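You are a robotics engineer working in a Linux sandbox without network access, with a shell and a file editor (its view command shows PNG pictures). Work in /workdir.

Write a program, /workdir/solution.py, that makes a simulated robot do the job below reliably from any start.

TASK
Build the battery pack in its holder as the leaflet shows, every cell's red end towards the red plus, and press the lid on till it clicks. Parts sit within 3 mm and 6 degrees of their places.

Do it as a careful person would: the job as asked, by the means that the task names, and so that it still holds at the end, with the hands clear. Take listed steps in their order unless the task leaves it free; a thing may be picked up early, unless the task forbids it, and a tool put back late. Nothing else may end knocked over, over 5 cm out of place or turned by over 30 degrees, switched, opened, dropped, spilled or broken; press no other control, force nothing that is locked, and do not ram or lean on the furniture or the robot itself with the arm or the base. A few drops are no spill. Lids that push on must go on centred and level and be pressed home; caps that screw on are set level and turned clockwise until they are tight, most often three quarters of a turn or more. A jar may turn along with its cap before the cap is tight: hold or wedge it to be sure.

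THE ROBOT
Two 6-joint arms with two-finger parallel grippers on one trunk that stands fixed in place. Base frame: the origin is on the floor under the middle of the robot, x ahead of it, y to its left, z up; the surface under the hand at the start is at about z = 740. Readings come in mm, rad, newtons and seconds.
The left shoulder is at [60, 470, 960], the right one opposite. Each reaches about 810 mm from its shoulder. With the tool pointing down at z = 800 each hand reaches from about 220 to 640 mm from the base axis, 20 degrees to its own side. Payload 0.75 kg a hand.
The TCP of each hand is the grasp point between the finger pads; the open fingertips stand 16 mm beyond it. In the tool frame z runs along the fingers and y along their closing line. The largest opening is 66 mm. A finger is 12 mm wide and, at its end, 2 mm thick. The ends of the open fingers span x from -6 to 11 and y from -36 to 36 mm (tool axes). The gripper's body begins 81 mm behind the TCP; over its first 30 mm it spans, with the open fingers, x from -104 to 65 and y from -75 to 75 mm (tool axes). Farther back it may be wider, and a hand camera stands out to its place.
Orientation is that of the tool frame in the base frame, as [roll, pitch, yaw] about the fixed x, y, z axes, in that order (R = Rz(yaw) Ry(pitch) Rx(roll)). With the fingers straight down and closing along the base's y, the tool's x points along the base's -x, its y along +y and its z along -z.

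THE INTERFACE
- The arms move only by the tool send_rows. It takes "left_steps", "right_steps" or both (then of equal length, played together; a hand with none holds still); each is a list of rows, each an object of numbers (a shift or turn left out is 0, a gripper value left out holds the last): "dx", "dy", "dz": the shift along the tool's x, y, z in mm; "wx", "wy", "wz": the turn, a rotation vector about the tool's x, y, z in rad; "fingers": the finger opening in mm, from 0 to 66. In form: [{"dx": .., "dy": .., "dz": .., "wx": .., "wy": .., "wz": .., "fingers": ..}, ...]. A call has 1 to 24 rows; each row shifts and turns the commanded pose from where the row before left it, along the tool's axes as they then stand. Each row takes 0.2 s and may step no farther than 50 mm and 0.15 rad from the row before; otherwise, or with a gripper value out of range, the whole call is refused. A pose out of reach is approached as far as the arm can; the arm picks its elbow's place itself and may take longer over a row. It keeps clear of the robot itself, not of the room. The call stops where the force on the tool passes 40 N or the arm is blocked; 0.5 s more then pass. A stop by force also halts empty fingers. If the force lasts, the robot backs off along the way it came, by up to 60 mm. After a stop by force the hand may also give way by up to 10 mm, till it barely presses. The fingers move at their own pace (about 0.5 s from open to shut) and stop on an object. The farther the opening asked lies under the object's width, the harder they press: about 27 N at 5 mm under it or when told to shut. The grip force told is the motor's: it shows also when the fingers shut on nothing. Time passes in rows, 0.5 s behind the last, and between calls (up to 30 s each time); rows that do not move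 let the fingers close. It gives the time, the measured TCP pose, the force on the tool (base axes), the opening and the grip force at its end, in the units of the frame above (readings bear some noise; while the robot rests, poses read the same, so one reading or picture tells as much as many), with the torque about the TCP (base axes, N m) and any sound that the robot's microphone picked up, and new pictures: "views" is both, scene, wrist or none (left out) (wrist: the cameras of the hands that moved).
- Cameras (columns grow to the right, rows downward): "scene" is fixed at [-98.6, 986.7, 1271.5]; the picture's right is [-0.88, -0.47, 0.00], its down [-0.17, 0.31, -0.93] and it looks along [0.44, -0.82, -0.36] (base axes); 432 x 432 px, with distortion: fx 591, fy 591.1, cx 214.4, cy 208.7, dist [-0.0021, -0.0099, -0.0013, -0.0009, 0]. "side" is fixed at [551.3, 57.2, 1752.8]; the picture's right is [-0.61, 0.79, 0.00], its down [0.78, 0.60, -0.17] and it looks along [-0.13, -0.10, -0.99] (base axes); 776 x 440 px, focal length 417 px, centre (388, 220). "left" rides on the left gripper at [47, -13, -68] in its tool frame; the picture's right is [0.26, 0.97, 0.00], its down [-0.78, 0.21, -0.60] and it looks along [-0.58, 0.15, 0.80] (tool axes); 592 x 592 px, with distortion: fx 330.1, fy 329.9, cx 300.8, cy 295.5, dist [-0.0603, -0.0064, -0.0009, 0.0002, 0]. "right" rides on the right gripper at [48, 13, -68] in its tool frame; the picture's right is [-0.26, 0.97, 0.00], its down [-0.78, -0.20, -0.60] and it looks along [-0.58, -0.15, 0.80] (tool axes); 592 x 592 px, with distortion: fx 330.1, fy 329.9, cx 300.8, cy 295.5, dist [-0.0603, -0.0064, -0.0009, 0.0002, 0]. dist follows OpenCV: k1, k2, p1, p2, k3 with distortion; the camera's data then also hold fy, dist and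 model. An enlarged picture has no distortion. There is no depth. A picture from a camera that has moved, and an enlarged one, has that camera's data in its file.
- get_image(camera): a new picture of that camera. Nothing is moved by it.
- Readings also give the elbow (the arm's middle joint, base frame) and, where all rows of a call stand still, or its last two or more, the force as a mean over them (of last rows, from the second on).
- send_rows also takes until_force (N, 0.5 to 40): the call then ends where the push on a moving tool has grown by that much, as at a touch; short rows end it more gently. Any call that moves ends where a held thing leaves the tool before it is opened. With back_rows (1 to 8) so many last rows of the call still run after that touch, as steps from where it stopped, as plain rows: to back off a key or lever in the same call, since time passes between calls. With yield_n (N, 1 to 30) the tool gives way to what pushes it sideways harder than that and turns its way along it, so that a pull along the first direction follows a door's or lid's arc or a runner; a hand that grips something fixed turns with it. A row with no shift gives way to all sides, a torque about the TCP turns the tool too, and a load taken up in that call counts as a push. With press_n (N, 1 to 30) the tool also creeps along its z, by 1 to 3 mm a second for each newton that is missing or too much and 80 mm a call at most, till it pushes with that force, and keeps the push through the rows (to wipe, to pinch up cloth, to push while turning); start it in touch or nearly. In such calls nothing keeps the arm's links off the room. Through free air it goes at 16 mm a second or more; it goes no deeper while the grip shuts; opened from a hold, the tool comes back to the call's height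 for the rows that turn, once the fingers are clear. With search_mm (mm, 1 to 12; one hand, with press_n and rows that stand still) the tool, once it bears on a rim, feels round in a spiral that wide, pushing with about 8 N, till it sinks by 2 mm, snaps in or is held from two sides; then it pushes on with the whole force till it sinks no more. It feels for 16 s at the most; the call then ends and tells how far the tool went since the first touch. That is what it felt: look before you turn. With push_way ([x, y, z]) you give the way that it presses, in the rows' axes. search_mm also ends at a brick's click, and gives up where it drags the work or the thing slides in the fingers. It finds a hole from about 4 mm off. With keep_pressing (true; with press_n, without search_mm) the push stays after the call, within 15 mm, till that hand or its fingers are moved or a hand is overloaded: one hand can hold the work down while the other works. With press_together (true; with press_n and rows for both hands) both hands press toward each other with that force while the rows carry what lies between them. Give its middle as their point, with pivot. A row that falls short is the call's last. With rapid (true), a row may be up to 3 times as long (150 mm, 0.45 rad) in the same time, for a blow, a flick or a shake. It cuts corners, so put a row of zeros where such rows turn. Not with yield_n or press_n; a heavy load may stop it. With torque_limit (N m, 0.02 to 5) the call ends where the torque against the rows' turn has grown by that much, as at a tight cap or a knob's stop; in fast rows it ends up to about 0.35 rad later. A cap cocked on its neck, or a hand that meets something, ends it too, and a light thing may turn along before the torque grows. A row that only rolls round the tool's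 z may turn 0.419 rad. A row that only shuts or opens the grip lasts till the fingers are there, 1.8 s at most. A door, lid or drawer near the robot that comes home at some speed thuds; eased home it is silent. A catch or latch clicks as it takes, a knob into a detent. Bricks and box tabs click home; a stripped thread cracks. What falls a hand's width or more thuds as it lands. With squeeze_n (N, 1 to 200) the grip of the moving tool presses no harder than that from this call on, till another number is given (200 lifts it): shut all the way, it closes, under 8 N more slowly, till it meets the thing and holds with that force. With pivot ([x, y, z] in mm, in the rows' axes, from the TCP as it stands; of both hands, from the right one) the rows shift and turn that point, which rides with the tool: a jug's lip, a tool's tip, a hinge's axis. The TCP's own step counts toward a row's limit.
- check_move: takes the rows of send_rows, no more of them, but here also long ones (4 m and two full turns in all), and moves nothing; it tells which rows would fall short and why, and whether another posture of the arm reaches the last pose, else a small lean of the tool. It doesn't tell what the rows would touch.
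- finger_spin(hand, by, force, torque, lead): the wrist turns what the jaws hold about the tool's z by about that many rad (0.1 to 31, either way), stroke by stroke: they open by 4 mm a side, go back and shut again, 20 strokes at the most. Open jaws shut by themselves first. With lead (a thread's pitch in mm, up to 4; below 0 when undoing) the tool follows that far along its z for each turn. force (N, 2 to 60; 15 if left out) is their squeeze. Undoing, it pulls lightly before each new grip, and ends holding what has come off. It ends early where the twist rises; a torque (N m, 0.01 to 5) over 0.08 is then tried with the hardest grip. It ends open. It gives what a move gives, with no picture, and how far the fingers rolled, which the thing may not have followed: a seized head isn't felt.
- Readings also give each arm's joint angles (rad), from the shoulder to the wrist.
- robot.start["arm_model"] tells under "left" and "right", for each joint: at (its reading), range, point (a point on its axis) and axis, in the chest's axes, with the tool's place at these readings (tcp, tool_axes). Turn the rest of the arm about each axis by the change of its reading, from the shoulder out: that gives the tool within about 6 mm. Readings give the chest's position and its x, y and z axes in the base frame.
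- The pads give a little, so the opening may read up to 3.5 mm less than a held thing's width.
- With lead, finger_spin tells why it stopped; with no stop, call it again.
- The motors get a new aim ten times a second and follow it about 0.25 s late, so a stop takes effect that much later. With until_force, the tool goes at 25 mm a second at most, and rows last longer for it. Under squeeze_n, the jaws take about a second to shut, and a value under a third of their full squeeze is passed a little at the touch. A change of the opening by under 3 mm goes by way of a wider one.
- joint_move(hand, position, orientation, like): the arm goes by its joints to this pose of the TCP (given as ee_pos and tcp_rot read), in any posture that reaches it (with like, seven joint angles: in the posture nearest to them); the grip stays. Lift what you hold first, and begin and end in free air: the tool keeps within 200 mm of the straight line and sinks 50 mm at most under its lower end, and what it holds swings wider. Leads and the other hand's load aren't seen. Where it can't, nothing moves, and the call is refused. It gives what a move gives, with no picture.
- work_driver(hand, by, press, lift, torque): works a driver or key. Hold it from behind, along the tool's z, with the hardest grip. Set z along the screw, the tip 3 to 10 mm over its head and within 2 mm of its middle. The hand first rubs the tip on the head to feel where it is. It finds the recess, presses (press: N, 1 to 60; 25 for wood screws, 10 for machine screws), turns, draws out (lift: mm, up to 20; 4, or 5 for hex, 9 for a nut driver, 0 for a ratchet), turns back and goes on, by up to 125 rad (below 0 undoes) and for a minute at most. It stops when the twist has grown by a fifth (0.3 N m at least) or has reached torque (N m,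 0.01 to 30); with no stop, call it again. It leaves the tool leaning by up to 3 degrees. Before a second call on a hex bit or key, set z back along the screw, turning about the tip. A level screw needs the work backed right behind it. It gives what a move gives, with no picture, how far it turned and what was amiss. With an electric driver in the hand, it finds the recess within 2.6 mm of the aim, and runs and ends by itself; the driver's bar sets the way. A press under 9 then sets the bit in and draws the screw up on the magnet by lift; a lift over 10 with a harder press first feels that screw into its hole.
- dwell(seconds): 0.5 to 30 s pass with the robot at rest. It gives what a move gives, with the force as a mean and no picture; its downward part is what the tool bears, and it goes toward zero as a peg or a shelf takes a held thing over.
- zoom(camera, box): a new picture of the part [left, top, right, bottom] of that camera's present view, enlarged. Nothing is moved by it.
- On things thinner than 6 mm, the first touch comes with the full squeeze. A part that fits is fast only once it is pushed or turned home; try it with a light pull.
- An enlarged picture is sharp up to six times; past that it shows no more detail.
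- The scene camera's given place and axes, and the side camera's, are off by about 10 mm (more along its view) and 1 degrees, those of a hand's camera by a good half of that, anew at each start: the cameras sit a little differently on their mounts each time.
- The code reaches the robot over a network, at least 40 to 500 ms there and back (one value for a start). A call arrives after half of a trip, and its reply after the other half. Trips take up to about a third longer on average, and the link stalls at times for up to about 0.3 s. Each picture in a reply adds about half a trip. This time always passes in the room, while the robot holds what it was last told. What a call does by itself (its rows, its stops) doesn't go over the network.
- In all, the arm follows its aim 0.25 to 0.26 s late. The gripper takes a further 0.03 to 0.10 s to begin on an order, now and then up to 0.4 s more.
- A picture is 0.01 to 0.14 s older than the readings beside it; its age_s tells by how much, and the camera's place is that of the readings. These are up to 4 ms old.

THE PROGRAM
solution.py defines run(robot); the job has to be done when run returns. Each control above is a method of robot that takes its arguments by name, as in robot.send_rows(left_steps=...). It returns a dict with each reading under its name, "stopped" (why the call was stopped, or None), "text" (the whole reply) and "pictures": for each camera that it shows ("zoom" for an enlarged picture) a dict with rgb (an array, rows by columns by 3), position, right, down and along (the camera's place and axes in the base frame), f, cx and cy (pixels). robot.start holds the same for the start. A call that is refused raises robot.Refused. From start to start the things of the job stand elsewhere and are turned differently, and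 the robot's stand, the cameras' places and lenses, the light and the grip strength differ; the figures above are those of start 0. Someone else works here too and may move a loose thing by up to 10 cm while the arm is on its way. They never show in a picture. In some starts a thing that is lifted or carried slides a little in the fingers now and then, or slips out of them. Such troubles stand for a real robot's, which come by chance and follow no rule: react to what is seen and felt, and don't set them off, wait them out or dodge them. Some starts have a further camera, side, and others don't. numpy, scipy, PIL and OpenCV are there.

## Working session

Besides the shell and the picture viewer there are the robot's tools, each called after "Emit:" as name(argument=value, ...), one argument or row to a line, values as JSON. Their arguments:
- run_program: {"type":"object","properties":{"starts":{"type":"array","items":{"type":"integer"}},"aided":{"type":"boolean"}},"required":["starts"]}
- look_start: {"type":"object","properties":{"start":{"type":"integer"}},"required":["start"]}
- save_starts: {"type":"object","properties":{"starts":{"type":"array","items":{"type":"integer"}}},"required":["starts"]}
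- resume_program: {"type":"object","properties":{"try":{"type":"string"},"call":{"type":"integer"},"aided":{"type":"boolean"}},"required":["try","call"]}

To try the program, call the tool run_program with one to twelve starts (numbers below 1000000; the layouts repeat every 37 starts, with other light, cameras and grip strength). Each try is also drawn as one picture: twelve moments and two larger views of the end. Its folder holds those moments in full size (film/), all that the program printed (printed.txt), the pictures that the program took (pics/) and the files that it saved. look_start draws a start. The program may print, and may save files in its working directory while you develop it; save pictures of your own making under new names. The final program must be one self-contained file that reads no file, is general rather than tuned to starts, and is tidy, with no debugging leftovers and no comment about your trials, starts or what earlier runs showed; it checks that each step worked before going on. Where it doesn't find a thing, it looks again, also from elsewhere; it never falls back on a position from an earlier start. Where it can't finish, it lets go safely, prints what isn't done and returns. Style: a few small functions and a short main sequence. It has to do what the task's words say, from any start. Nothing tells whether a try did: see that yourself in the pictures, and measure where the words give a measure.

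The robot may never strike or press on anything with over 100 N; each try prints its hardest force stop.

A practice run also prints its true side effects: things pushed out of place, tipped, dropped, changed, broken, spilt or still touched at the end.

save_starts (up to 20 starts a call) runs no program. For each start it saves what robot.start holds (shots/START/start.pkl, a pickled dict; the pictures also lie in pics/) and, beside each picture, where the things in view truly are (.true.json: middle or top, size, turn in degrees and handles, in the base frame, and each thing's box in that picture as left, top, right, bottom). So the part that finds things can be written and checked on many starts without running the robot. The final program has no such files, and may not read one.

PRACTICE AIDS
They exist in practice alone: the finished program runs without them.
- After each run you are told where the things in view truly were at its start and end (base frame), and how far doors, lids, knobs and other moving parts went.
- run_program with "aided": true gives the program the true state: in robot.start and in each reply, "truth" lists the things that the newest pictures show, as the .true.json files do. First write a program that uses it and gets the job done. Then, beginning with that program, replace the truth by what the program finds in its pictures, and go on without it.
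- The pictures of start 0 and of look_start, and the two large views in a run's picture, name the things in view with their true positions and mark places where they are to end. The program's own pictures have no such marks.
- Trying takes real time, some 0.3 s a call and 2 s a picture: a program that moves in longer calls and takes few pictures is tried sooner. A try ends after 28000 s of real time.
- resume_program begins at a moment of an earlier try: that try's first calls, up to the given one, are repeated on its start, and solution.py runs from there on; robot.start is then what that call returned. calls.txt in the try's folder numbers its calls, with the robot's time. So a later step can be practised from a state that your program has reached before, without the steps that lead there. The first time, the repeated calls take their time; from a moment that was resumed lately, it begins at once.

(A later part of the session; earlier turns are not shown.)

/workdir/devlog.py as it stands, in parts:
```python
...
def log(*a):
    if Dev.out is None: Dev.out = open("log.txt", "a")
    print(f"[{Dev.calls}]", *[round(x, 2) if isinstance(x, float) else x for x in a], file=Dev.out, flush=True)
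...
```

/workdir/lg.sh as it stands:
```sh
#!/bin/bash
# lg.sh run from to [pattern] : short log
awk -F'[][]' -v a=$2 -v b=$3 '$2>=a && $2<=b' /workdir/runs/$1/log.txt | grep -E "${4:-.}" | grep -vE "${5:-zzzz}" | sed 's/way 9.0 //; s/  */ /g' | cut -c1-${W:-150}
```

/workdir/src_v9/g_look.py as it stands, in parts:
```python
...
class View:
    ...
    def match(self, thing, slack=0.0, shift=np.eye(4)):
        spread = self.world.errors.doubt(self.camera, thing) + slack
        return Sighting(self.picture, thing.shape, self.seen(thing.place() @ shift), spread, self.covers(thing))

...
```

```bash
cd /workdir && cat > d5.py <<'E'
import glob,re,collections
tot=collections.Counter()
for f in sorted(glob.glob('runs/0[23]*_start*/log.txt')):
    L=open(f).read().split('\n'); g=None; sees=[]; n=0
    for i,l in enumerate(L):
        m=re.match(r'\[(\d+)\] grasp (\w+) ([\d.]+) (\(.*?\))',l)
        if m: g=m; sees=[]; tot[m[2]]+=1; n+=m[2]=='cell'
        if g and 'TRUE '+g[2] in l: sees.append(re.sub(r'\s+',' ',L[i-1].split('[')[-1][:-1]))
        if 'left the tool' in l and g:
            print(f[5:-8],'#%d'%n,g[1],g[2],g[3],g[4],'at',l.split(']')[0][1:],re.search(r'row \d+ \((\w)',l)[0][:-2],'thud' in l,sees[-1:] )
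print(tot)
E
python d5.py; tail -3 runs/032_start190/calls.txt | cut -c1-200; grep -n '^8[34][0-9]' runs/032_start190/calls.txt | cut -c1-200 | head -12;  W=190 ./lg.sh 032_start190 833 839
```

```text
022_start59 #4 727 cell 17.2 (13.6 0.0 14.4 | 0.0 -35.5 180.0) at 730 row 2  False []
025_start109 #6 790 cell 14.3 (6.4 0.0 13.7 | 0.0 21.9 0.0) at 791 row 3  False []
025_start75 #3 1129 cell 17.2 (-0.1 0.0 12.6 | 0.0 13.8 0.0) at 1131 row 2  False []
025_start89 #0 113 shell 24.2 (8.1 -11.1 21.2 | 0.0 20.8 0.0) at 118 row 1  False [' 1.39 0.08 0.5 0.22 -0.09 0.05']
025_start89 #0 596 shell 24.2 (-19.2 -11.1 19.9 | 0.0 21.2 180.0) at 600 row 1  False []
025_start89 #6 1258 cell 17.1 (0.2 0.0 11.3 | 0.0 21.2 0.0) at 1260 row 1  False []
025_start98 #2 640 cell 17.2 (8.4 0.0 11.1 | 0.0 20.8 0.0) at 644 row 8  False ['-1.8 0.39 0.48 -0.2 0.58 0.08']
031_start162 #2 471 cell 17.0 (9.0 0.0 11.4 | 0.0 20.7 0.0) at 476 row 9  False ['-0.29 -0.02 1.47 -0.28 0.47 -0.25']
031_start174 #2 1718 cell 17.0 (11.4 0.0 12.2 | 0.0 28.4 0.0) at 1723 row 21  False ['0.18 0. 0.66 0.08 0.86 0.19']
031_start177 #10 864 cell 17.2 (5.0 0.0 12.4 | 0.0 7.1 0.0) at 869 row 8  False [' 0.62 -0.08 -0.02 0.03 0.17 -0.02']
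032_start186 #4 796 cell 17.3 (-19.5 0.0 9.1 | 0.0 34.6 180.0) at 801 row 10  False [' 0.13 0.15 0.53 -0.02 0.51 0.12']
032_start186 #8 1290 cell 16.2 (-18.2 0.0 11.9 | 0.0 35.8 180.0) at 1291 row 4  False []
032_start186 #9 1380 cell 17.1 (6.2 0.0 13.0 | 0.0 7.1 0.0) at 1385 row 8  False [' 0.15 0.09 0.3 0.24 -0.54 0.14']
032_start186 #19 1841 cell 15.8 (-22.2 0.0 10.6 | 0.0 35.5 180.0) at 1842 row 5  False []
032_start187 #11 944 cell 17.1 (5.8 0.0 12.5 | 0.0 6.9 0.0) at 947 row 2  False []
032_start190 #7 834 cell 16.9 (-9.9 0.0 11.7 | 0.0 28.4 180.0) at 839 row 13  True ['-0.03 0.08 0.47 -0.02 0.23 0.15']
032_start190 #9 937 cell 16.9 (5.9 0.0 13.0 | 0.0 6.5 0.0) at 942 row 8  False [' 0.72 0.16 0.37 0.02 -0.14 -0.25']
032_start190 #18 1365 cell 15.1 (-21.5 0.0 9.3 | 0.0 42.4 180.0) at 1366 row 4  False []
032_start190 #20 1415 cell 16.9 (-23.7 0.0 15.4 | 0.0 -42.6 0.0) at 1417 row 2  False []
Counter({'cell': 559, 'plate': 333, 'cutout': 85, 'connector': 73, 'shell': 68, 'lid': 68, 'board': 62})
1438 1929.4 s send_rows
1439 1930.1 s send_rows
1440 1934.5 s send_rows
830:830 1157.8 s send_rows
831:831 1158.6 s send_rows
832:832 1159.4 s send_rows
833:833 1160.2 s send_rows
834:834 1161.1 s send_rows
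835:835 1162.5 s send_rows
836:836 1163.9 s send_rows
837:837 1164.9 s dwell
838:838 1165.0 s get_image
839:839 1168.4 s send_rows
840:840 1169.8 s send_rows
841:841 1170.9 s send_rows
[833] S l t1160 miss 0 0 -1 1 -1 -2 | lag 3 -3 0 -2 4 2 | F [-6. 6. 6.] step -2 5 0 4 -2 -8 [ 0.63 -0.25 -0.32]
[833] reach [ 0.32 -0.36 0.78]
[834] grasp cell 16.9 (-9.9 0.0 11.7 | 0.0 28.4 180.0) was (-9.9 0.3 11.7 | -0.3 28.4 179.6)
[835] F l t1162 miss -2 2 -1 2 1 -2 | lag 1 47 -10 4 -4 -6 | F [ 11. -15. -9.] step 0 -28 2 -12 23 15 
[836] F l t1164 miss -1 -2 9 2 -10 0 | lag -4 42 1 5 -15 -4 | F [ 13. -15. -9.] step 2 -39 2 -19 34 23 
[838] view left tool (400.9 -39.3 794.3 | -179.6 -27.7 -80.0) open 16.9
[838] NOT board 0.00/0 (594.4 79.9 759.7 | -0.4 0.1 -90.2) [-0. 0. -0. 0. 0. 0.]
[838] NOT connector 0.00/0 (594.4 -5.7 760.0 | -0.1 0.1 -90.0) [-0. 0. -0. -0. 0. -0.]
[838] NOT cutout 0.00/0 (594.1 -48.3 759.1 | -0.3 0.1 -90.1) [ 0. 0. -0. -0. 0. -0.]
[838] NOT plate 0.00/0 (549.8 75.1 759.8 | -0.1 0.1 0.3) [ 0. 0. -0. -0. -0. -0.]
[838] NOT plate 0.00/0 (550.0 -63.0 759.8 | 0.5 0.2 -0.0) [ 0. -0. -0. -0. -0. -0.]
[838] NOT plate 0.00/0 (549.3 6.2 759.9 | -0.0 0.2 -0.1) [ 0. 0. -0. -0. -0. 0.]
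[838] NOT plate 0.00/0 (550.4 144.1 759.9 | -0.1 0.4 -0.1) [ 0. 0. -0. -0. 0. -0.]
[838] NOT cell 0.00/0 (571.6 109.5 760.2 | -0.2 0.6 -90.1) [-0. 0. -0. -0. 0. 0.]
[838] NOT cell 0.00/0 (572.2 40.8 760.0 | -0.9 0.1 -90.2) [-0. 0. -0. -0. -0. -0.]
[838] NOT cell 0.00/0 (571.6 -28.2 759.8 | -0.5 0.1 -90.2) [ 0. 0. -0. -0. -0. 0.]
[838] see cell 0.82/33 (402.8 -48.9 783.0 | 0.3 0.9 -79.7) [-0.03 0.08 0.47 -0.02 0.23 0.15]
[838] TRUE cell off [ 0. -5.82 0.49] rel [ 0.41 -0.62 1.08] tilt 8 mine 0.7 yaw -0.2
[838] easiest 2.25 (550.1 109.6 767.1 | 7.5 0.0 -90.2)
[838] route 7.29 0 0
[839] TEXT ['heard: thud', 'stopped in row 13 (left hand): the held thing left the tool; the commanded pose is now the measured one']
[839] F l t1168 miss 6 0 -7 5 8 8 | lag 0 0 0 0 0 0 | F [-5. 3. -1.] step -412 -16 -22 177 157 -703 
[839] LOST cell (548.2 105.3 802.6 | 7.2 -0.3 -90.2)
[839] SETBACK the cell is not in the hand
```

```bash
cd /workdir && cat > d6.py <<'E'
import glob,re,collections,numpy as np
C=collections.Counter()
for f in sorted(glob.glob('runs/03*_start*/log.txt'))+sorted(glob.glob('runs/02[5-9]*_start*/log.txt')):
    L=open(f).read().split('\n'); g=None; out=[]
    for i,l in enumerate(L):
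        m=re.match(r'\[(\d+)\] grasp (\w+) ([\d.]+) (\(.*?\))',l)
        if m: g=m; k=0; touched=False
        if g and re.match(r'\[\d+\] (down|above|table|press|SETBACK)',l): touched=True
        if g and not touched and 'TRUE '+g[2] in l:
            k+=1
            try: d=np.array(L[i-1].split('[')[-1][:-1].split(),float)
            except: continue
            C[g[2]]+=1
            if abs(d[2])>2.5 and k==1 or k>1 and (np.linalg.norm(d[:3])>1.2 or abs(d[4])>3): out.append('%s@%s#%d %s'%(g[2][:4],l.split(']')[0][1:],k,d[[0,2,4]].round(1)))
        if g and not touched and 'left the tool' in l: out.append('DROP '+g[2])
    if out: print(f[5:-8],'; '.join(out)[:420])
print(C)
E
python d6.py
```

```text
030_start137 plat@243#2 [-0.7 -1.3  0.7]
030_start138 cell@596#2 [-0.6 -2.4 -1.6]; cell@757#2 [-1.5 -0.7 -0.3]; cell@918#2 [ 0.3 -1.7  3.3]
030_start145 plat@272#2 [-0.8 -0.9  1. ]
031_start162 DROP cell; cell@582#2 [-0.  -1.5 -2. ]
031_start169 cell@530#1 [-1.   2.7  2.4]; cell@885#2 [-2.1  2.5  0.6]
031_start174 cuto@1335#1 [ 1.6 -4.8 -4.2]; cuto@1338#2 [-0.6 -2.7 -5.4]; DROP cell
031_start177 cell@515#3 [ 0.4 -1.1 -3.3]; DROP cell
032_start186 cuto@614#2 [2.4 0.9 0.8]; DROP cell; DROP cell; DROP cell; DROP cell; cell@1883#2 [ 1.1 -2.7 -0.3]; cell@2000#1 [-1.5 -6.8  3.6]
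032_start187 cell@1085#2 [ 1.4  0.8 -0.3]
032_start190 DROP cell; DROP cell; DROP cell; DROP cell
032_start195 cell@785#3 [-1.   1.2 -0. ]
032_start211 plat@610#1 [-1.5  3.2  4.1]; plat@614#2 [ 1.8 -3.3 -3.4]; plat@828#2 [-0.6 -2.2  0.8]
032_start218 conn@510#2 [-0.4 -2.3 -0.2]
032_start221 cell@522#2 [-0.5 -1.7 -2.9]
025_start107 plat@283#2 [ 2.1  0.6 -0.6]
025_start109 DROP cell
025_start75 plat@730#2 [ 2.8 -2.4 -2.7]; boar@765#2 [-0.9 -1.5  1. ]; cuto@993#2 [-2.9 -0.5 -1.3]; DROP cell
025_start76 cell@919#3 [-0.6 -1.4  1.5]
025_start87 plat@675#1 [0.3 3.2 1.7]; plat@680#2 [ 0.9 -5.2 -2.8]; cuto@926#3 [ 2.7 -0.8  1.5]
025_start88 plat@206#2 [ 2.1  0.3 -0.4]; plat@248#2 [ 2.2  0.5 -0.4]; cell@570#2 [-0.1 -2.  -0.1]
025_start89 DROP shell; cell@1047#2 [-0.7 -4.  -4. ]; DROP cell
025_start97 plat@170#2 [ 2.1  0.7 -0.2]; plat@560#1 [-0.3 -4.  -2.7]
025_start98 DROP cell; cell@887#2 [ 0.  -2.7  0.5]; cell@955#3 [ 0.  -2.9  1.2]
Counter({'cell': 1125, 'plate': 700, 'cutout': 165, 'connector': 151, 'board': 147, 'shell': 146})
```

```bash
cd /workdir && cat mk.sh && wc -l src/* && cat src/g_look.py
```

```text
#!/bin/bash
# mk.sh [devmain.py [upto [checkpoint]]] : dev build with that main; without argument the final build
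cd /workdir
if [ -n "$1" ]; then (cat src/*.py devlog.py; echo "UPTO = ${2:-99}; RESUME = '$3'"; cat $1) > solution.py; else cat src/*.py | grep -v '# dev$' > solution.py; fi
python -c "import ast;ast.parse(open('solution.py').read())"
  101 src/a_math.py
  154 src/b_shapes.py
  265 src/c_sight.py
  109 src/d_world.py
   78 src/e_kin.py
  203 src/f_arm.py
   73 src/f_world.py
  281 src/g_look.py
  103 src/h_plan.py
  331 src/i_hands.py
   32 src/j_main.py
 1730 total

# ---------------------------------------------------------------- looking

REST = {"shell": 0, "lid": 0, "plate": 15, "board": 15, "cell": 15, "connector": 9, "cutout": 8.5}
SURE = {"holder": .42, "shell": .45, "lid": .7, "plate": .8, "board": .75, "cell": .7, "connector": .7, "cutout": .87}
ANYWHERE = spread_of(30, 30, 0, 0, 0, 20)


class View:
    """What a hand's camera shows while its arm stands still."""

    def __init__(self, arm):
        arm.note(arm.robot.dwell(seconds=.5))
        data = arm.robot.get_image(camera=arm.name)["pictures"][arm.name]
        self.arm, self.world, self.camera, self.picture = arm, arm.world, arm.camera, Picture(data)
        log_view(self)  # dev

    def seen(self, place):
        return inverse(self.camera.place()) @ place

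    def covers(self, thing):
        others = [other for other in self.world.known() + [self.arm.tool] if other is not thing]
        return [(other.shape, self.seen(other.place()), 1.0) for other in others]

    def match(self, thing, slack=0.0, shift=np.eye(4)):
        spread = self.world.errors.doubt(self.camera, thing) + slack
        return Sighting(self.picture, thing.shape, self.seen(thing.place() @ shift), spread, self.covers(thing))

    def track(self, thing, least, slack=None, margin=.05):
        """Refines the place of a thing, which may have shifted by a slack; tells if it is there."""
        best = self.match(thing)
        if slack is not None:
            shifted = self.match(thing, slack)
            if shifted.support > max(least, best.support + margin):
                log("shifted", best.support, shifted.support)  # dev
                thing.loosen(slack)
                best = shifted
        log_sight(self, thing, best, best.support > least)  # dev
        if best.support > least:
            self.world.errors.learn(self.camera, thing, best)
        return best.support > least

    def guess(self, thing, place, spread):
        """A sighting near a pose that was read off this picture, so that only the camera's slant and distance are in doubt."""
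        ray = inverse(self.seen(place))[:3, 3] / length(self.seen(place)[:3, 3])
        unseen = block_diag(np.outer(ray, ray), 1, 1, 0) @ adjoint(inverse(place)) @ self.camera.motion()
        spread = spread + unseen @ self.world.errors.spread @ unseen.T
        return Sighting(self.picture, thing.shape, self.seen(place), spread, self.covers(thing))

    def variants(self, thing, sighting):
        """Sightings of a thing turned end for end, and of a long one slid along, beside a first one."""
        shape, covers, found = thing.shape, self.covers(thing), [sighting]
        long = shape.patch[0]
        if long > 100 and sighting.support > .3:
            spread = spread_of(long / 25, 1, 1, .3, .3, 1)
            slid = [Sighting(self.picture, shape, sighting.place @ pose(x=share * long), spread, covers)
                    for share in (-.3, -.2, -.1, .1, .2, .3)]
            found = [max(found + slid, key=lambda each: each.support * min(each.amount, .8 * sighting.amount))]
        if shape.marks:
            turned = found[0].place @ pose(yaw=np.pi)
            found.append(Sighting(self.picture, shape, turned, spread_of(2, 1.5, 1, .5, .5, 1), covers))
        return found

    def candidates(self, thing, centre, reach, count, upright):
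        """Sightings of things of one kind near a point, the best first."""
        shape, covers, found = thing.shape, self.covers(thing), []
        rough = upright + spread_of(3 + shape.patch[0] / 25, 2 + shape.patch[0] / 50, 0, 0, 0, 2 + 130 / shape.patch[0])
        for hit in patches(self.picture, self.camera.place(), shape.patch, centre, reach, covers, count):
            hit = hit @ pose(yaw=np.pi * (np.cos(heading(hit) - heading(thing.place())) < 0))
            tries = [self.guess(thing, hit @ pose(yaw=turn), rough) for turn in (0, np.pi)[:1 + bool(shape.marks)]]
            tries += self.variants(thing, max(tries, key=lambda sighting: sighting.support))
            for sighting in tries:
                sighting.way = right_way_round(self.picture, shape, sighting.place, covers) if shape.marks else 1
            found.append(max(tries, key=lambda sighting: sighting.support + .3 * sighting.way))
        return sorted(found, key=lambda sighting: -sighting.support)

    def moved(self, thing):
        """Whether a loose thing shows better somewhere else close by than about where it was."""
        place, here = thing.place(), self.match(thing, MOVED)
        found = self.candidates(thing, place[:3, 3], 120 if thing.shape.large else 25, 1, spread_of(0, 0, .7, .5, .5, 0))
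        found += self.variants(thing, here) if thing.shape.large else []
        return any(length(between(self.seen(place), each.place) * (1, 1, 0, 0, 0, 10)) > 6 and each.amount > here.amount / 2
                   and each.support > max(SURE[thing.kind], here.support + .05) for each in found)

    def plain(self, kind, sighting):
        """Whether a sighting shows a whole part of a kind beyond doubt."""
        ends = carry(sighting.place, np.outer((-1, 1), (min(SHAPES[kind].high[0], 55), 0, 0)))
        return (sighting.support > SURE[kind] and sighting.amount > 4 and sighting.way > .3
                and self.picture.shows(self.picture.pixels(ends), 20).all()
                and (kind not in ("plate", "board") or right_colours(self.picture, kind, sighting.place)))

    def adopt(self, thing, place, spread, sighting):
        thing.put(None, place, ANYWHERE + spread)
        self.world.errors.learn(self.camera, thing, sighting)
        thing.known = True

    def find(self, kind, centre):
        """Gives a place to each unknown thing of a kind that this picture shows on the table or in its stand."""
        wanted = [thing for thing in self.world.things if thing.kind == kind and not thing.known]
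        if not wanted:
            return
        unsure = any(thing.lost for thing in wanted) and REST[kind] == 15
        upright = spread_of(0, 0, 4 if unsure else .7, .5, .5, 0)
        middle = np.r_[centre[:2], TABLE + REST[kind] - 4 * unsure]
        for sighting in self.candidates(wanted[0], middle, 270, len(wanted) + 2, upright):
            place = self.camera.place() @ sighting.place
            plain = self.plain(kind, sighting) and self.world.vacant(kind, place)
            log_sight(self, wanted[0] if wanted else kind, sighting, plain)  # dev
            if wanted and plain:
                thing = wanted.pop(0)
                self.adopt(thing, pose(*place[:2, 3], middle[2], heading(place)), upright, sighting)
                self.world.bound_leaflet(thing)

    def find_fallen(self, thing):
        """Looks for a lost thing on top of the holder and the pack."""
        holder, lying = self.world.holder, spread_of(0, 0, 5, 4, 4, 0)
        alike = [other for other in self.world.known() if other.kind == thing.kind]
        middle = holder.place()[:3, 3] + (0, 0, BASE + (WALL if self.world.shell.seated else 4) - thing.shape.low[2])
        for sighting in self.candidates(thing, middle, 150, len(alike) + 2, lying):
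            place = self.camera.place() @ sighting.place
            plain = self.plain(thing.kind, sighting) and holder.distance(place[:3, 3]) < 15
            plain = plain and all(other.distance(place[:3, 3]) or place[2, 3] > other.place()[2, 3] + 11 for other in alike)
            log_sight(self, thing, sighting, plain)  # dev
            if plain:
                return self.adopt(thing, place, lying, sighting)


VIEW_TURNS = np.array([spin(2, yaw * DEG) @ spin(0, roll * DEG) @ spin(1, pitch * DEG) @ DOWN[:3, :3]
                       for yaw in range(0, 360, 20) for roll in (-30, -15, 0, 15, 30)
                       for pitch in (-30, -15, 0, 15, 30, 45)])


def viewpoints(arm, point, distance):
    """Tool poses that have a point above the fingers in the picture, with a cost for each."""
    ray = arm.mount[:3, :3] @ (0, -.37, .93)
    tools = rigid(VIEW_TURNS, point - VIEW_TURNS @ (arm.mount[:3, 3] + distance * ray))
    cost = arm.strain(tools) + 8 * (1 + (VIEW_TURNS @ ray)[:, 2])
    cost[arm.world.headroom(carry(tools, arm.points())).min(1) < 50] = np.inf
    return tools, cost


def look_from(arm, tool):
    """The view from a pose; None where the arm does not get there."""
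    try:
        arm.world.use(arm).travel(tool)
    except Setback:
        return None
    return View(arm)


def look_at(world, point, distance, arms):
    """Takes the arm that has the easiest view of a point there."""
    choices = []
    for arm in arms:
        tools, cost = viewpoints(arm, point, distance)
        cost += .3 * length(arm.solve(tools) - arm.joints.read) + .5 * arm.parked
        choices.append((cost.min(), arm, tools[cost.argmin()]))
    cost, arm, tool = min(choices, key=lambda choice: choice[0])
    return look_from(arm, tool) if cost < np.inf else None


def meet_fingers(arm):
    """Sightings of the fingers' outlines at two openings, which tell where the camera sits; or none."""
    pictures = []
    for opening in (42, 66):
        arm.fingers(opening)
        pictures.append((View(arm).picture, arm.tool.shape))
    spread = adjoint(arm.mount) @ spread_of(2, 2, 3, .4, .4, .4) @ adjoint(arm.mount).T
    fits = []
    for shift in itertools.product(range(-9, 10, 6), range(-9, 10, 6), range(-14, 15, 7)):
        first = Sighting(*pictures[1], inverse(arm.mount @ pose(*shift)), spread, [])
        fits.append((first, Sighting(*pictures[0], first.place, spread / 50, [])))
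    best = max(fits, key=lambda pair: pair[0].support + pair[1].support)
    log("fingers", [g.support for g in best], between(arm.mount, inverse(best[0].place)) / [1, 1, 1, DEG, DEG, DEG])  # dev
    return best if best[0].support + best[1].support > 1.4 else ()


class Calibration:
    """Sightings of the fingers and of the holder, to which the arms' errors are fitted all at once."""

    def __init__(self, world):
        self.world, self.errors, self.spread, self.notes = world, world.errors, world.errors.spread.copy(), []

    def fit(self):
        """Gives how far each sighting then lies from what is believed."""
        now = {arm: arm.joints.read for arm in self.world.arms}
        for _ in range(4):
            back = -np.concatenate([frame.strayed() for frame in self.errors.frames])
            change, spread, misses = back.copy(), self.spread.copy(), []
            for arm, read, thing, sighting in self.notes:
                arm.joints.read, slot = read, arm.tool.slot
                change[slot], spread[slot], spread[:, slot], spread[slot, slot] = back[slot], 0, 0, PLAY
                change, spread = self.errors.weigh(change, spread, arm.camera, thing, sighting)
                believed = inverse(arm.camera.place()) @ thing.place()
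                misses.append(length(between(sighting.place, believed)[:3]) * (thing is self.world.holder))
            self.errors.adjust(change)
        self.errors.spread = spread
        for arm, read in now.items():
            arm.joints.read = read
        return np.array(misses)

    def add(self, arm, thing, sighting):
        """Takes a sighting in, and drops those that are faint beside it or do not fit the rest."""
        self.notes.append((arm, arm.joints.read, thing, sighting))
        best = max(note[3].support for note in self.notes if note[:3:2] == (arm, thing))
        self.notes = [note for note in self.notes if note[:3:2] != (arm, thing) or note[3].support > .77 * best]
        misses = self.fit()
        log("misses", misses)  # dev
        if self.count(arm) > 3 and misses.max() > 2:
            del self.notes[misses.argmax()]
            self.fit()

    def count(self, arm):
        return sum(note[:3:2] == (arm, self.world.holder) for note in self.notes)

    def see_holder(self, view, centre, reach):
        holder = self.world.holder
        found = [each for each in view.candidates(holder, centre, reach, 2, spread_of(0, 0, .3, .1, .1, 0))
                 if each.way > 0 or holder.known and each.place[:3, 0] @ view.seen(holder.place())[:3, 0] > .9]
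        if holder.known:
            found.append(view.match(holder, spread_of(8, 8, 4, 1, 1, 1.5)))
        for sighting in sorted(found, key=lambda sighting: -sighting.support)[:1]:
            log_sight(view, holder, sighting, sighting.support > SURE["holder"])  # dev
            if sighting.support > SURE["holder"]:
                self.add(view.arm, holder, sighting)
                holder.known = True

    def meet(self, arm):
        """Finds fingers and holder with an arm whose errors are not known yet."""
        fingers = ()
        for shift in ((0, 0), (0, 80), (0, -80), (60, 0), (-60, 0), (50, 120), (50, -120)):
            centre = self.world.holder.place()[:3, 3] + (*shift, 0)
            view = look_at(self.world, centre, 330, [arm])
            if view and not fingers:
                fingers = meet_fingers(arm)
                for sighting in fingers:
                    self.add(arm, arm.tool, sighting)
                view = View(arm)
            if view and fingers:
                self.see_holder(view, centre, 200)
            if self.count(arm):
                return
        raise Trouble("the holder was not found")

    def learn(self, arm):
        """Looks at the holder from many sides."""
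        self.meet(arm)
        visited = [arm.joints.read]
        for distance in 2 * (300, 260, 230, 280, 220, 250):
            centre = self.world.holder.place()[:3, 3]
            tools, cost = viewpoints(arm, centre, distance)
            apart = length((arm.solve(tools)[:, None] - visited) * (1, 1, 1, 1, 1.5, .5)).min(1)
            if view := look_from(arm, tools[(cost - 2.5 * apart.clip(None, .6 * len(visited))).argmin()]):
                self.see_holder(view, centre, 70)
            visited.append(arm.joints.read)
            if self.count(arm) == 7:
                return
        if self.count(arm) < 5:
            raise Trouble("the arms could not be calibrated")


SPOTS = ((-140, 0), (-30, 250), (-190, 250), (170, 240), (90, 40), (110, 380), (-110, 370), (260, 290),
         (-20, -270), (-130, -270), (60, -270), (-170, 120), (60, 150), (-170, -130))


def survey(world):
    """Looks where things were last, and then all over the table, till all parts are known or have been sought."""
    spots = [(np.r_[thing.place()[:2, 3], TABLE], 260) for thing in world.things if thing.lost and not thing.known]
    spots += [(world.holder.place()[:3, 3] + (*spot, 0), distance) for distance in (320, 250) for spot in SPOTS]
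    for spot, distance in spots:
        if all(thing.known or thing.sought for thing in world.things):
            return
        if view := look_at(world, spot, distance, world.arms):
            for kind in REST:
                if world.shell.known or kind == "shell":
                    view.find(kind, spot)
            for thing in world.things:
                if thing.lost and not thing.known and thing.kind not in ("plate", "board"):
                    view.find_fallen(thing)
    for thing in world.things:
        thing.sought = True
```

```bash
cd /workdir && cat src/i_hands.py src/j_main.py
```

```text
# ---------------------------------------------------------------- taking and putting

MOVED = spread_of(5, 4, .7, .5, .5, 4)
JOLTED = spread_of(1.5, 1.5, 1, 3, 3, 2)
ASKEW = spread_of(3, 3, 4, 8, 8, 5)
RESTING = spread_of(.9, .9, .3, 1.5, .5, 1.2)
BUMPED = spread_of(2.5, 2.5, 1.5, .7, .5, .7)
DEPTH = {"shell": 6.1, "plate": 10, "board": 8, "connector": 10, "cutout": 8, "cell": 18, "lid": 5.5}
OFFSETS = ((0, 0), (.7, 0), (-.7, 0), (0, 0), (1.4, 0), (-1.4, 0), (0, .9), (0, -.9))
PLAIN = {kind: .7 * least for kind, least in SURE.items()} | {"connector": .77, "cutout": .65}


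def confirm(view, thing):
    """Sees exactly where a loose part is, which must be about where it was."""
    before = thing.place()
    thing.loosen(spread_of(.7, .7, .5, .1, .1, .5))
    if not view or view.moved(thing) or not view.track(thing, .75 * SURE[thing.kind], MOVED):
        thing.lose()
        raise Setback(f"the {thing.kind} is no longer where it was")
    if length(between(before, thing.place()) * (1, 1, 1, 0, 0, 60)) > 10:
        raise Setback(f"the {thing.kind} has moved")


def reach(arm, thing, grip, opening):
    """Lines the fingers up over a part, and lets them down to a grip on it."""
    goal = thing.place() @ grip
    above = raised(goal, carry(thing.place(), thing.shape.corners)[:, 2].max() - carry(goal, TIP)[2] + 7)
    arm.fingers(opening)
    arm.glide(above)
    arm.square(arm.tool, above, DEG)
    arm.approach(arm.tool, raised(goal, 2.5), 1.5)
    arm.approach(arm.tool, goal, 1.5)
    miss = (arm.tool.place() - goal)[:3, 3]
    log("reach", miss)  # dev
    if arm.reply["stopped"] or miss[2] > 2.5 or length(miss[:2]) > 4:
        raise Setback("the fingers did not get down")


def take(way):
    """Looks at a part from close by, grips it and lifts it."""
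    thing, arm, grips, grip = way.thing, way.arm, way.grips, way.grip
    arm.world.use(arm).travel(raised(thing.place() @ grip, 35))
    arm.fingers(66)
    confirm(View(arm), thing)
    goal = thing.place() @ grip
    openings = grips.width + np.array([10] if thing.kind == "cell" else [10, 14, 18])
    tightness = [ease(arm, thing.place()[None], grip[None], each + 6, [thing]).item() for each in openings]
    try:
        reach(arm, thing, grip, openings[(tightness - .01 * openings).argmin()])
        if thing.parent is None and thing.place()[2, 3] > TABLE + 12:
            arm.world.stands.append(thing.place()[:3, 3])
        arm.grasp(thing, grips)
        arm.lift(34)
        watch(arm)
    except Setback:
        arm.failures.append(goal)
        raise


def see_pack(view):
    """Refines where the holder, the shell and what is in it are."""
    world = view.world
    world.shell.loosen(spread_of(.2, .2, 0, 0, 0, .05))
    for thing in world.known():
        if thing.seated or thing is world.holder:
            if not thing.shape.large or view.match(thing).amount > 25:
                view.track(thing, .35, BUMPED if thing is world.shell else None, .1)


def watch(arm):
    """Checks that the part is still in the hand, and refines where it and the pack are."""
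    arm.check_hold()
    view = View(arm)
    see_pack(view)
    arm.held.loosen(arm.grips.slid / 200)
    view.track(arm.held, .4, arm.grips.slid, .12)


def release(arm, base, rest, opening):
    """Lets go of the held part, which should then be at a pose on a base."""
    thing, arm.held = arm.held, None
    arm.fingers(opening)
    thing.put(base, rest, JOLTED / 4)
    arm.lift(34)
    arm.fingers(66)


def views_of(arm, things):
    """The present view, and then views from other sides of whichever thing is first in a list."""
    other, = set(arm.world.arms) - {arm}
    for looker, distance in ((arm, None), (arm, 170), (other, 170), (other, 220), (arm, 220)):
        if view := look_at(arm.world, things[0].place()[:3, 3], distance, [looker]) if distance else View(arm):
            see_pack(view)
            yield view


def see_seat(view, thing):
    """The sighting of a thing in its seat, or caught askew there if that shows clearly better; and its shift."""
    def shift(sighting):
        return inverse(view.seen(thing.place())) @ sighting.place

    thing.put(*thing.seat, RESTING)
    thing.known = True
    best, prop = view.match(thing), DEPTH[thing.kind] / 2
    tips = [pose(z=prop * abs(side), pitch=side * prop / thing.shape.high[0]) for side in (-1, 0, 1)]
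    tips += [pose(z=4, roll=roll * DEG) for roll in (-90, -45, 45, 90) if thing.kind in ("connector", "cutout")]
    least = best.support + .12
    for askew in [view.match(thing, ASKEW, tip) for tip in tips if best.support < .77]:
        if askew.support > least and carry(shift(askew), thing.shape.solids[0])[:, 2].min() > thing.shape.low[2] - 3:
            best, least = askew, askew.support
    return best, shift(best)


def misplaced(arm, things):
    """Those of some things that no view shows in their seats; they are then known where they lie, or lost."""
    things, guesses = list(things), {}
    for view in views_of(arm, things):
        for thing in list(things):
            sighting, shift = see_seat(view, thing)
            rival, corners = guesses.get(thing, (0,))[0], thing.shape.corners
            near = length(carry(shift, corners) - corners).max() < 5
            plain = sighting.support > max(PLAIN[thing.kind], rival - .1) and sighting.amount > 6
            thing.seated = near and plain and (thing.kind != "lid" or arm.world.clicked)
            log_sight(view, thing, sighting, thing.seated); log("rest", thing.kind, thing.seated, between(np.eye(4), shift) / [1, 1, 1, DEG, DEG, DEG])  # dev
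            if thing.seated:
                view.track(thing, PLAIN[thing.kind])
                things.remove(thing)
            elif sighting.amount > 6 and sighting.support > max(rival, SURE[thing.kind]):
                guesses[thing] = sighting.support, thing.local @ shift
        if not things:
            break
    for thing in things:
        thing.lose()
        if thing in guesses:
            thing.put(thing.seat[0], guesses[thing][1], JOLTED)
            thing.known = True
    return things


def easiest(arm, places, costs):
    """Which of some poses the held part is best brought to; None if the hand reaches none."""
    thing, grips = arm.held, arm.grips
    costs = costs + ease(arm, places, inverse(thing.local)[None], grips.width + grips.spare, [thing])[:, 0]
    log("easiest", costs.min(), fmt(places[costs.argmin()]))  # dev
    return costs.argmin() if costs.min() < np.inf else None


def set_down(arm, places, costs):
    """Stands the held part on the table."""
    thing, holder = arm.held, arm.world.holder
    choice = easiest(arm, places, costs.clip(None, 100))
    place = places[(arm.strain(places @ inverse(thing.local)) + costs.clip(None, 100)).argmin() if choice is None else choice]
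    arm.travel(raised(place, 22) @ inverse(thing.local))
    watch(arm)
    arm.glide(raised(place, 9) @ inverse(thing.local))
    arm.square(thing, raised(place, 9), .6 * DEG)
    place = pose(*(thing.place() - place)[:2, 3]) @ place
    arm.approach(thing, raised(place, 1.5), np.inf)
    arm.shift(thing, raised(thing.place(), place[2, 3] - thing.place()[2, 3] - .2), free=False)
    log("table", between(place, thing.place()) / [1, 1, 1, DEG, DEG, DEG])  # dev
    release(arm, holder, inverse(holder.place()) @ pose(*(thing.place() - place)[:2, 3]) @ place,
            arm.grips.width + 9 if thing.shape.large else 66)
    if not any(view.track(thing, .7 * SURE[thing.kind], JOLTED) for view in views_of(arm, [thing])):
        thing.lose()


def enter(arm, rim, depth):
    """Lines the held part up over the rim of its opening and lets it down; tells whether it went in."""
    thing = arm.held
    arm.square(thing, raised(rim, 11), .4 / thing.shape.high[0])
    arm.approach(thing, raised(rim, 4.5), 1.5)
    aside = arm.approach(thing, raised(rim, 1.8), .6)
    log("above", between(rim, thing.place()) / [1, 1, 1, DEG, DEG, DEG])  # dev
    if aside > 1 or arm.reply["stopped"]:
        return False
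    arm.shift(thing, raised(rim, -4), free=False)
    for _ in range(2):
        inside = rim[2, 3] - thing.place()[2, 3]
        if 1.5 < inside < depth - 1.7:
            arm.shift(thing, raised(thing.place(), max(inside - depth + .7, -5)), free=False)
    log("down", depth, between(rim, thing.place()) / [1, 1, 1, DEG, DEG, DEG])  # dev
    return rim[2, 3] - thing.place()[2, 3] > depth / 2


def insert(arm, base, seat):
    """Puts the held part into its seat on a base; tells whether it went in."""
    thing = arm.held
    choice = easiest(arm, base.place() @ seat @ arm.grips.ends, arm.grips.end_costs)
    if choice is None:
        return False
    end = arm.grips.ends[choice]
    depth = DEPTH[thing.kind] - end[2, 3] * (thing.kind == "cell")

    def rim(offset=(0, 0)):
        return raised(base.place() @ seat @ pose(*offset) @ end, depth)

    arm.travel(pose(x=-70 * (thing.kind == "lid"), z=22) @ rim() @ inverse(thing.local))
    watch(arm)
    for offset in OFFSETS:
        arm.glide(*(raised(rim(offset), height) @ inverse(thing.local) for height in (20, 11)))
        watch(arm)
        if enter(arm, rim(offset), depth) and (thing.kind != "lid" or press(arm)):
            return True
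        arm.lift(20)
        arm.check_hold()
    arm.failures.append(rim() @ inverse(thing.local))
    return False


def press(arm):
    """Presses the held lid down, harder and harder, till it clicks."""
    down = (arm.tool.place()[:3, :3].T @ (0, 0, -1)).tolist()
    for force in (8, 14, 20, 25):
        arm.send(16 * [{"dz": 0}], press_n=force, push_way=down)
        log("press", force, fmt(inverse(arm.world.shell.place()) @ arm.held.place()), arm.reply[arm.name + "_force"], arm.reply[arm.name + "_moment"], 1e3 * (arm.joints.read - arm.aim), arm.opening)  # dev
        if any(sound in arm.reply["text"] for sound in ("snap", "click")):
            arm.world.clicked = True
            return True
    return False


def draw_nearer(world, lid):
    """Hooks the bar of a lid that lies too far for a grip, and draws it towards the robot."""
    away, arm = pose(yaw=np.pi * (lid.place()[0, 1] < 0)), world.arms[int(lid.place()[1, 3] < 0)]
    hooks = away @ np.array([pose(x, across, LID_TOP + height + 5.1 * np.sin(lean * DEG), yaw * DEG, lean * DEG)
                             @ pose(yaw=face) @ DOWN @ pose(*-TIP)
                             for x in range(-50, 51, 25) for across, height in ((26, 2.5), (20, 2.5), (16, 4.5))
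                             for yaw in range(-120, -59, 15) for lean in range(14, 50, 7) for face in (0, np.pi)])
    tips = carry(hooks, TIP[None])[:, 0]
    costs = ease(arm, lid.place()[None], hooks, 0, [])[0] + (tips[:, 0] / 40) ** 2 - .3 * abs(tips[:, 1])
    if costs.min() == np.inf:
        raise Trouble("the lid is out of reach")
    hook = hooks[costs.argmin()]
    log("HOOK", costs.min(), fmt(lid.place()), fmt(hook @ DOWN), tips[costs.argmin()])  # dev
    confirm(look_at(world, lid.place()[:3, 3], 220, [arm]), lid)
    arm.travel(raised(lid.place() @ hook, 35))
    reach(arm, lid, hook, 0)
    back, start = -(lid.place() @ away)[:3, 1], arm.tool.place()
    arm.glide(pose(*50 * back) @ start, pose(*44 * back) @ raised(start, 5), free=False)
    arm.lift(34)
    arm.fingers(66)
    lid.put(None, pose(*38 * back) @ lid.place(), 0)
    lid.lose()


def bring(way, base, seat, stops):
    """Carries a part to its seat, or else to a stopover."""
    take(way)
    if way.direct and insert(way.arm, base, seat):
        release(way.arm, base, seat, way.grips.width + way.grips.spare)
    else:
        set_down(way.arm, *stops)
        if way.direct and way.thing.shape.large:
            way.thing.lose()
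        if way.direct and way.thing.kind == "lid":
            inspect(way.arm.world)


def filled(world, kind, base, seat):
    """Whether a part that was last by a seat is seen to be in it."""
    for thing in world.things:
        if thing.kind == kind and (thing.known or thing.lost) and not thing.seated:
            if thing.distance((base.place() @ seat)[:3, 3]) < 10:
                thing.seat = base, seat
                return not misplaced(world.busy, [thing])
    return False


def choose(world, kind, seat, relay):
    """Plans for a part of a kind. Where there is no way, the leaflet is given less room and all parts are sought anew."""
    survey(world)
    if loose := world.loose([kind]):
        way, stops = plan(world, [thing for thing in loose if thing.parent] or loose, seat, relay)
        log("PLAN", kind, way.cost, way.arm.name, "at", fmt(way.thing.place()), "grip", fmt(way.grip @ DOWN), "direct", way.direct)  # dev
        if way.cost < np.inf or kind == "lid":
            return way, stops
    world.front = min(world.front + 12, 124)
    for thing in world.things[1:]:
        if not thing.seated:
            thing.lose()
    raise Setback(f"no {kind} was found within reach", 3)


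def install(world, kind, base, seat):
    """Brings a part of a kind to its seat, by way of the table where one grip does not do."""
    relay, tries = RELAY, 10
    for arm in world.arms:
        arm.failures.clear()
    while world.busy.held or not filled(world, kind, base, seat):
        if tries <= 0:
            raise Trouble(f"a {kind} could not be put in")
        try:
            if world.busy.held:
                set_down(world.busy, *stopovers(world, [world.busy.held]))
            way, stops = choose(world, kind, base.place() @ seat, relay)
            if kind == "lid" and (way.taking > 14 or way.cost == np.inf):
                draw_nearer(world, way.thing)
            else:
                bring(way, base, seat, stops)
                relay *= 3
            tries -= 1
        except Setback as setback:
            print("Trying again:", setback)
            tries -= setback.tries
            log("SETBACK", setback)  # dev
            world.busy.lift(34)
            if not world.busy.held:
                world.busy.fingers(66)


def inspect(world):
    """Makes sure, before the lid hides them, that all parts are still in their seats."""
    look_at(world, world.shell.place()[:3, 3], 200, world.arms)
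    for thing in misplaced(world.busy, world.things[3:]):
        install(world, thing.kind, *thing.seat)


def seats(world):
    """(kind, base, pose on that base) in the order of the leaflet."""
    shell = world.shell
    yield "shell", world.holder, pose(z=BASE)
    for bay in (-1.5, -.5, .5, 1.5):
        yield "plate", shell, pose(bay * (PITCH - .2), -LANE / 2, 11.5, 90 * DEG)
    yield "board", shell, pose(-40.2, 33.45, 11.5)
    yield "connector", shell, pose(46.3, 33.4, 11.5)
    yield "cutout", shell, pose(88.45, 33.4, 11)
    for lane, bay in itertools.product((.5, -.5, -1.5), range(3)):
        tops = sorted(carry(thing.local, np.array([0, 0, 9]))[0] for thing in world.things if thing.kind == "plate")
        middle = np.clip((tops[bay] + tops[bay + 1]) / 2, (bay - 1) * PITCH - 1, (bay - 1) * PITCH + 1)
        yield "cell", shell, pose(middle, lane * LANE, 11.6)


# ---------------------------------------------------------------- the job

def build(world):
    calibration = Calibration(world)
    for arm in world.arms:
        calibration.learn(arm)
    for kind, base, seat in seats(world):
        install(world, kind, base, seat)
    inspect(world)
    install(world, "lid", world.shell, pose(z=7))


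def finish(world):
    """Puts down what is still held, and takes the hands clear."""
    for arm in sorted(world.arms, key=lambda arm: arm is not world.busy):
        try:
            if arm.held:
                set_down(arm, *stopovers(world, [arm.held]))
            arm.park()
        except Trouble as trouble:
            print(f"The {arm.name} hand is not clear:", trouble)


def run(robot):
    world = World(robot)
    try:
        build(world)
    except (Trouble, robot.Refused) as trouble:
        print(f"Stopped, because {trouble}. Not put in:", ", ".join(thing.kind for thing in world.things[1:] if not thing.seated))
    finish(world)
```

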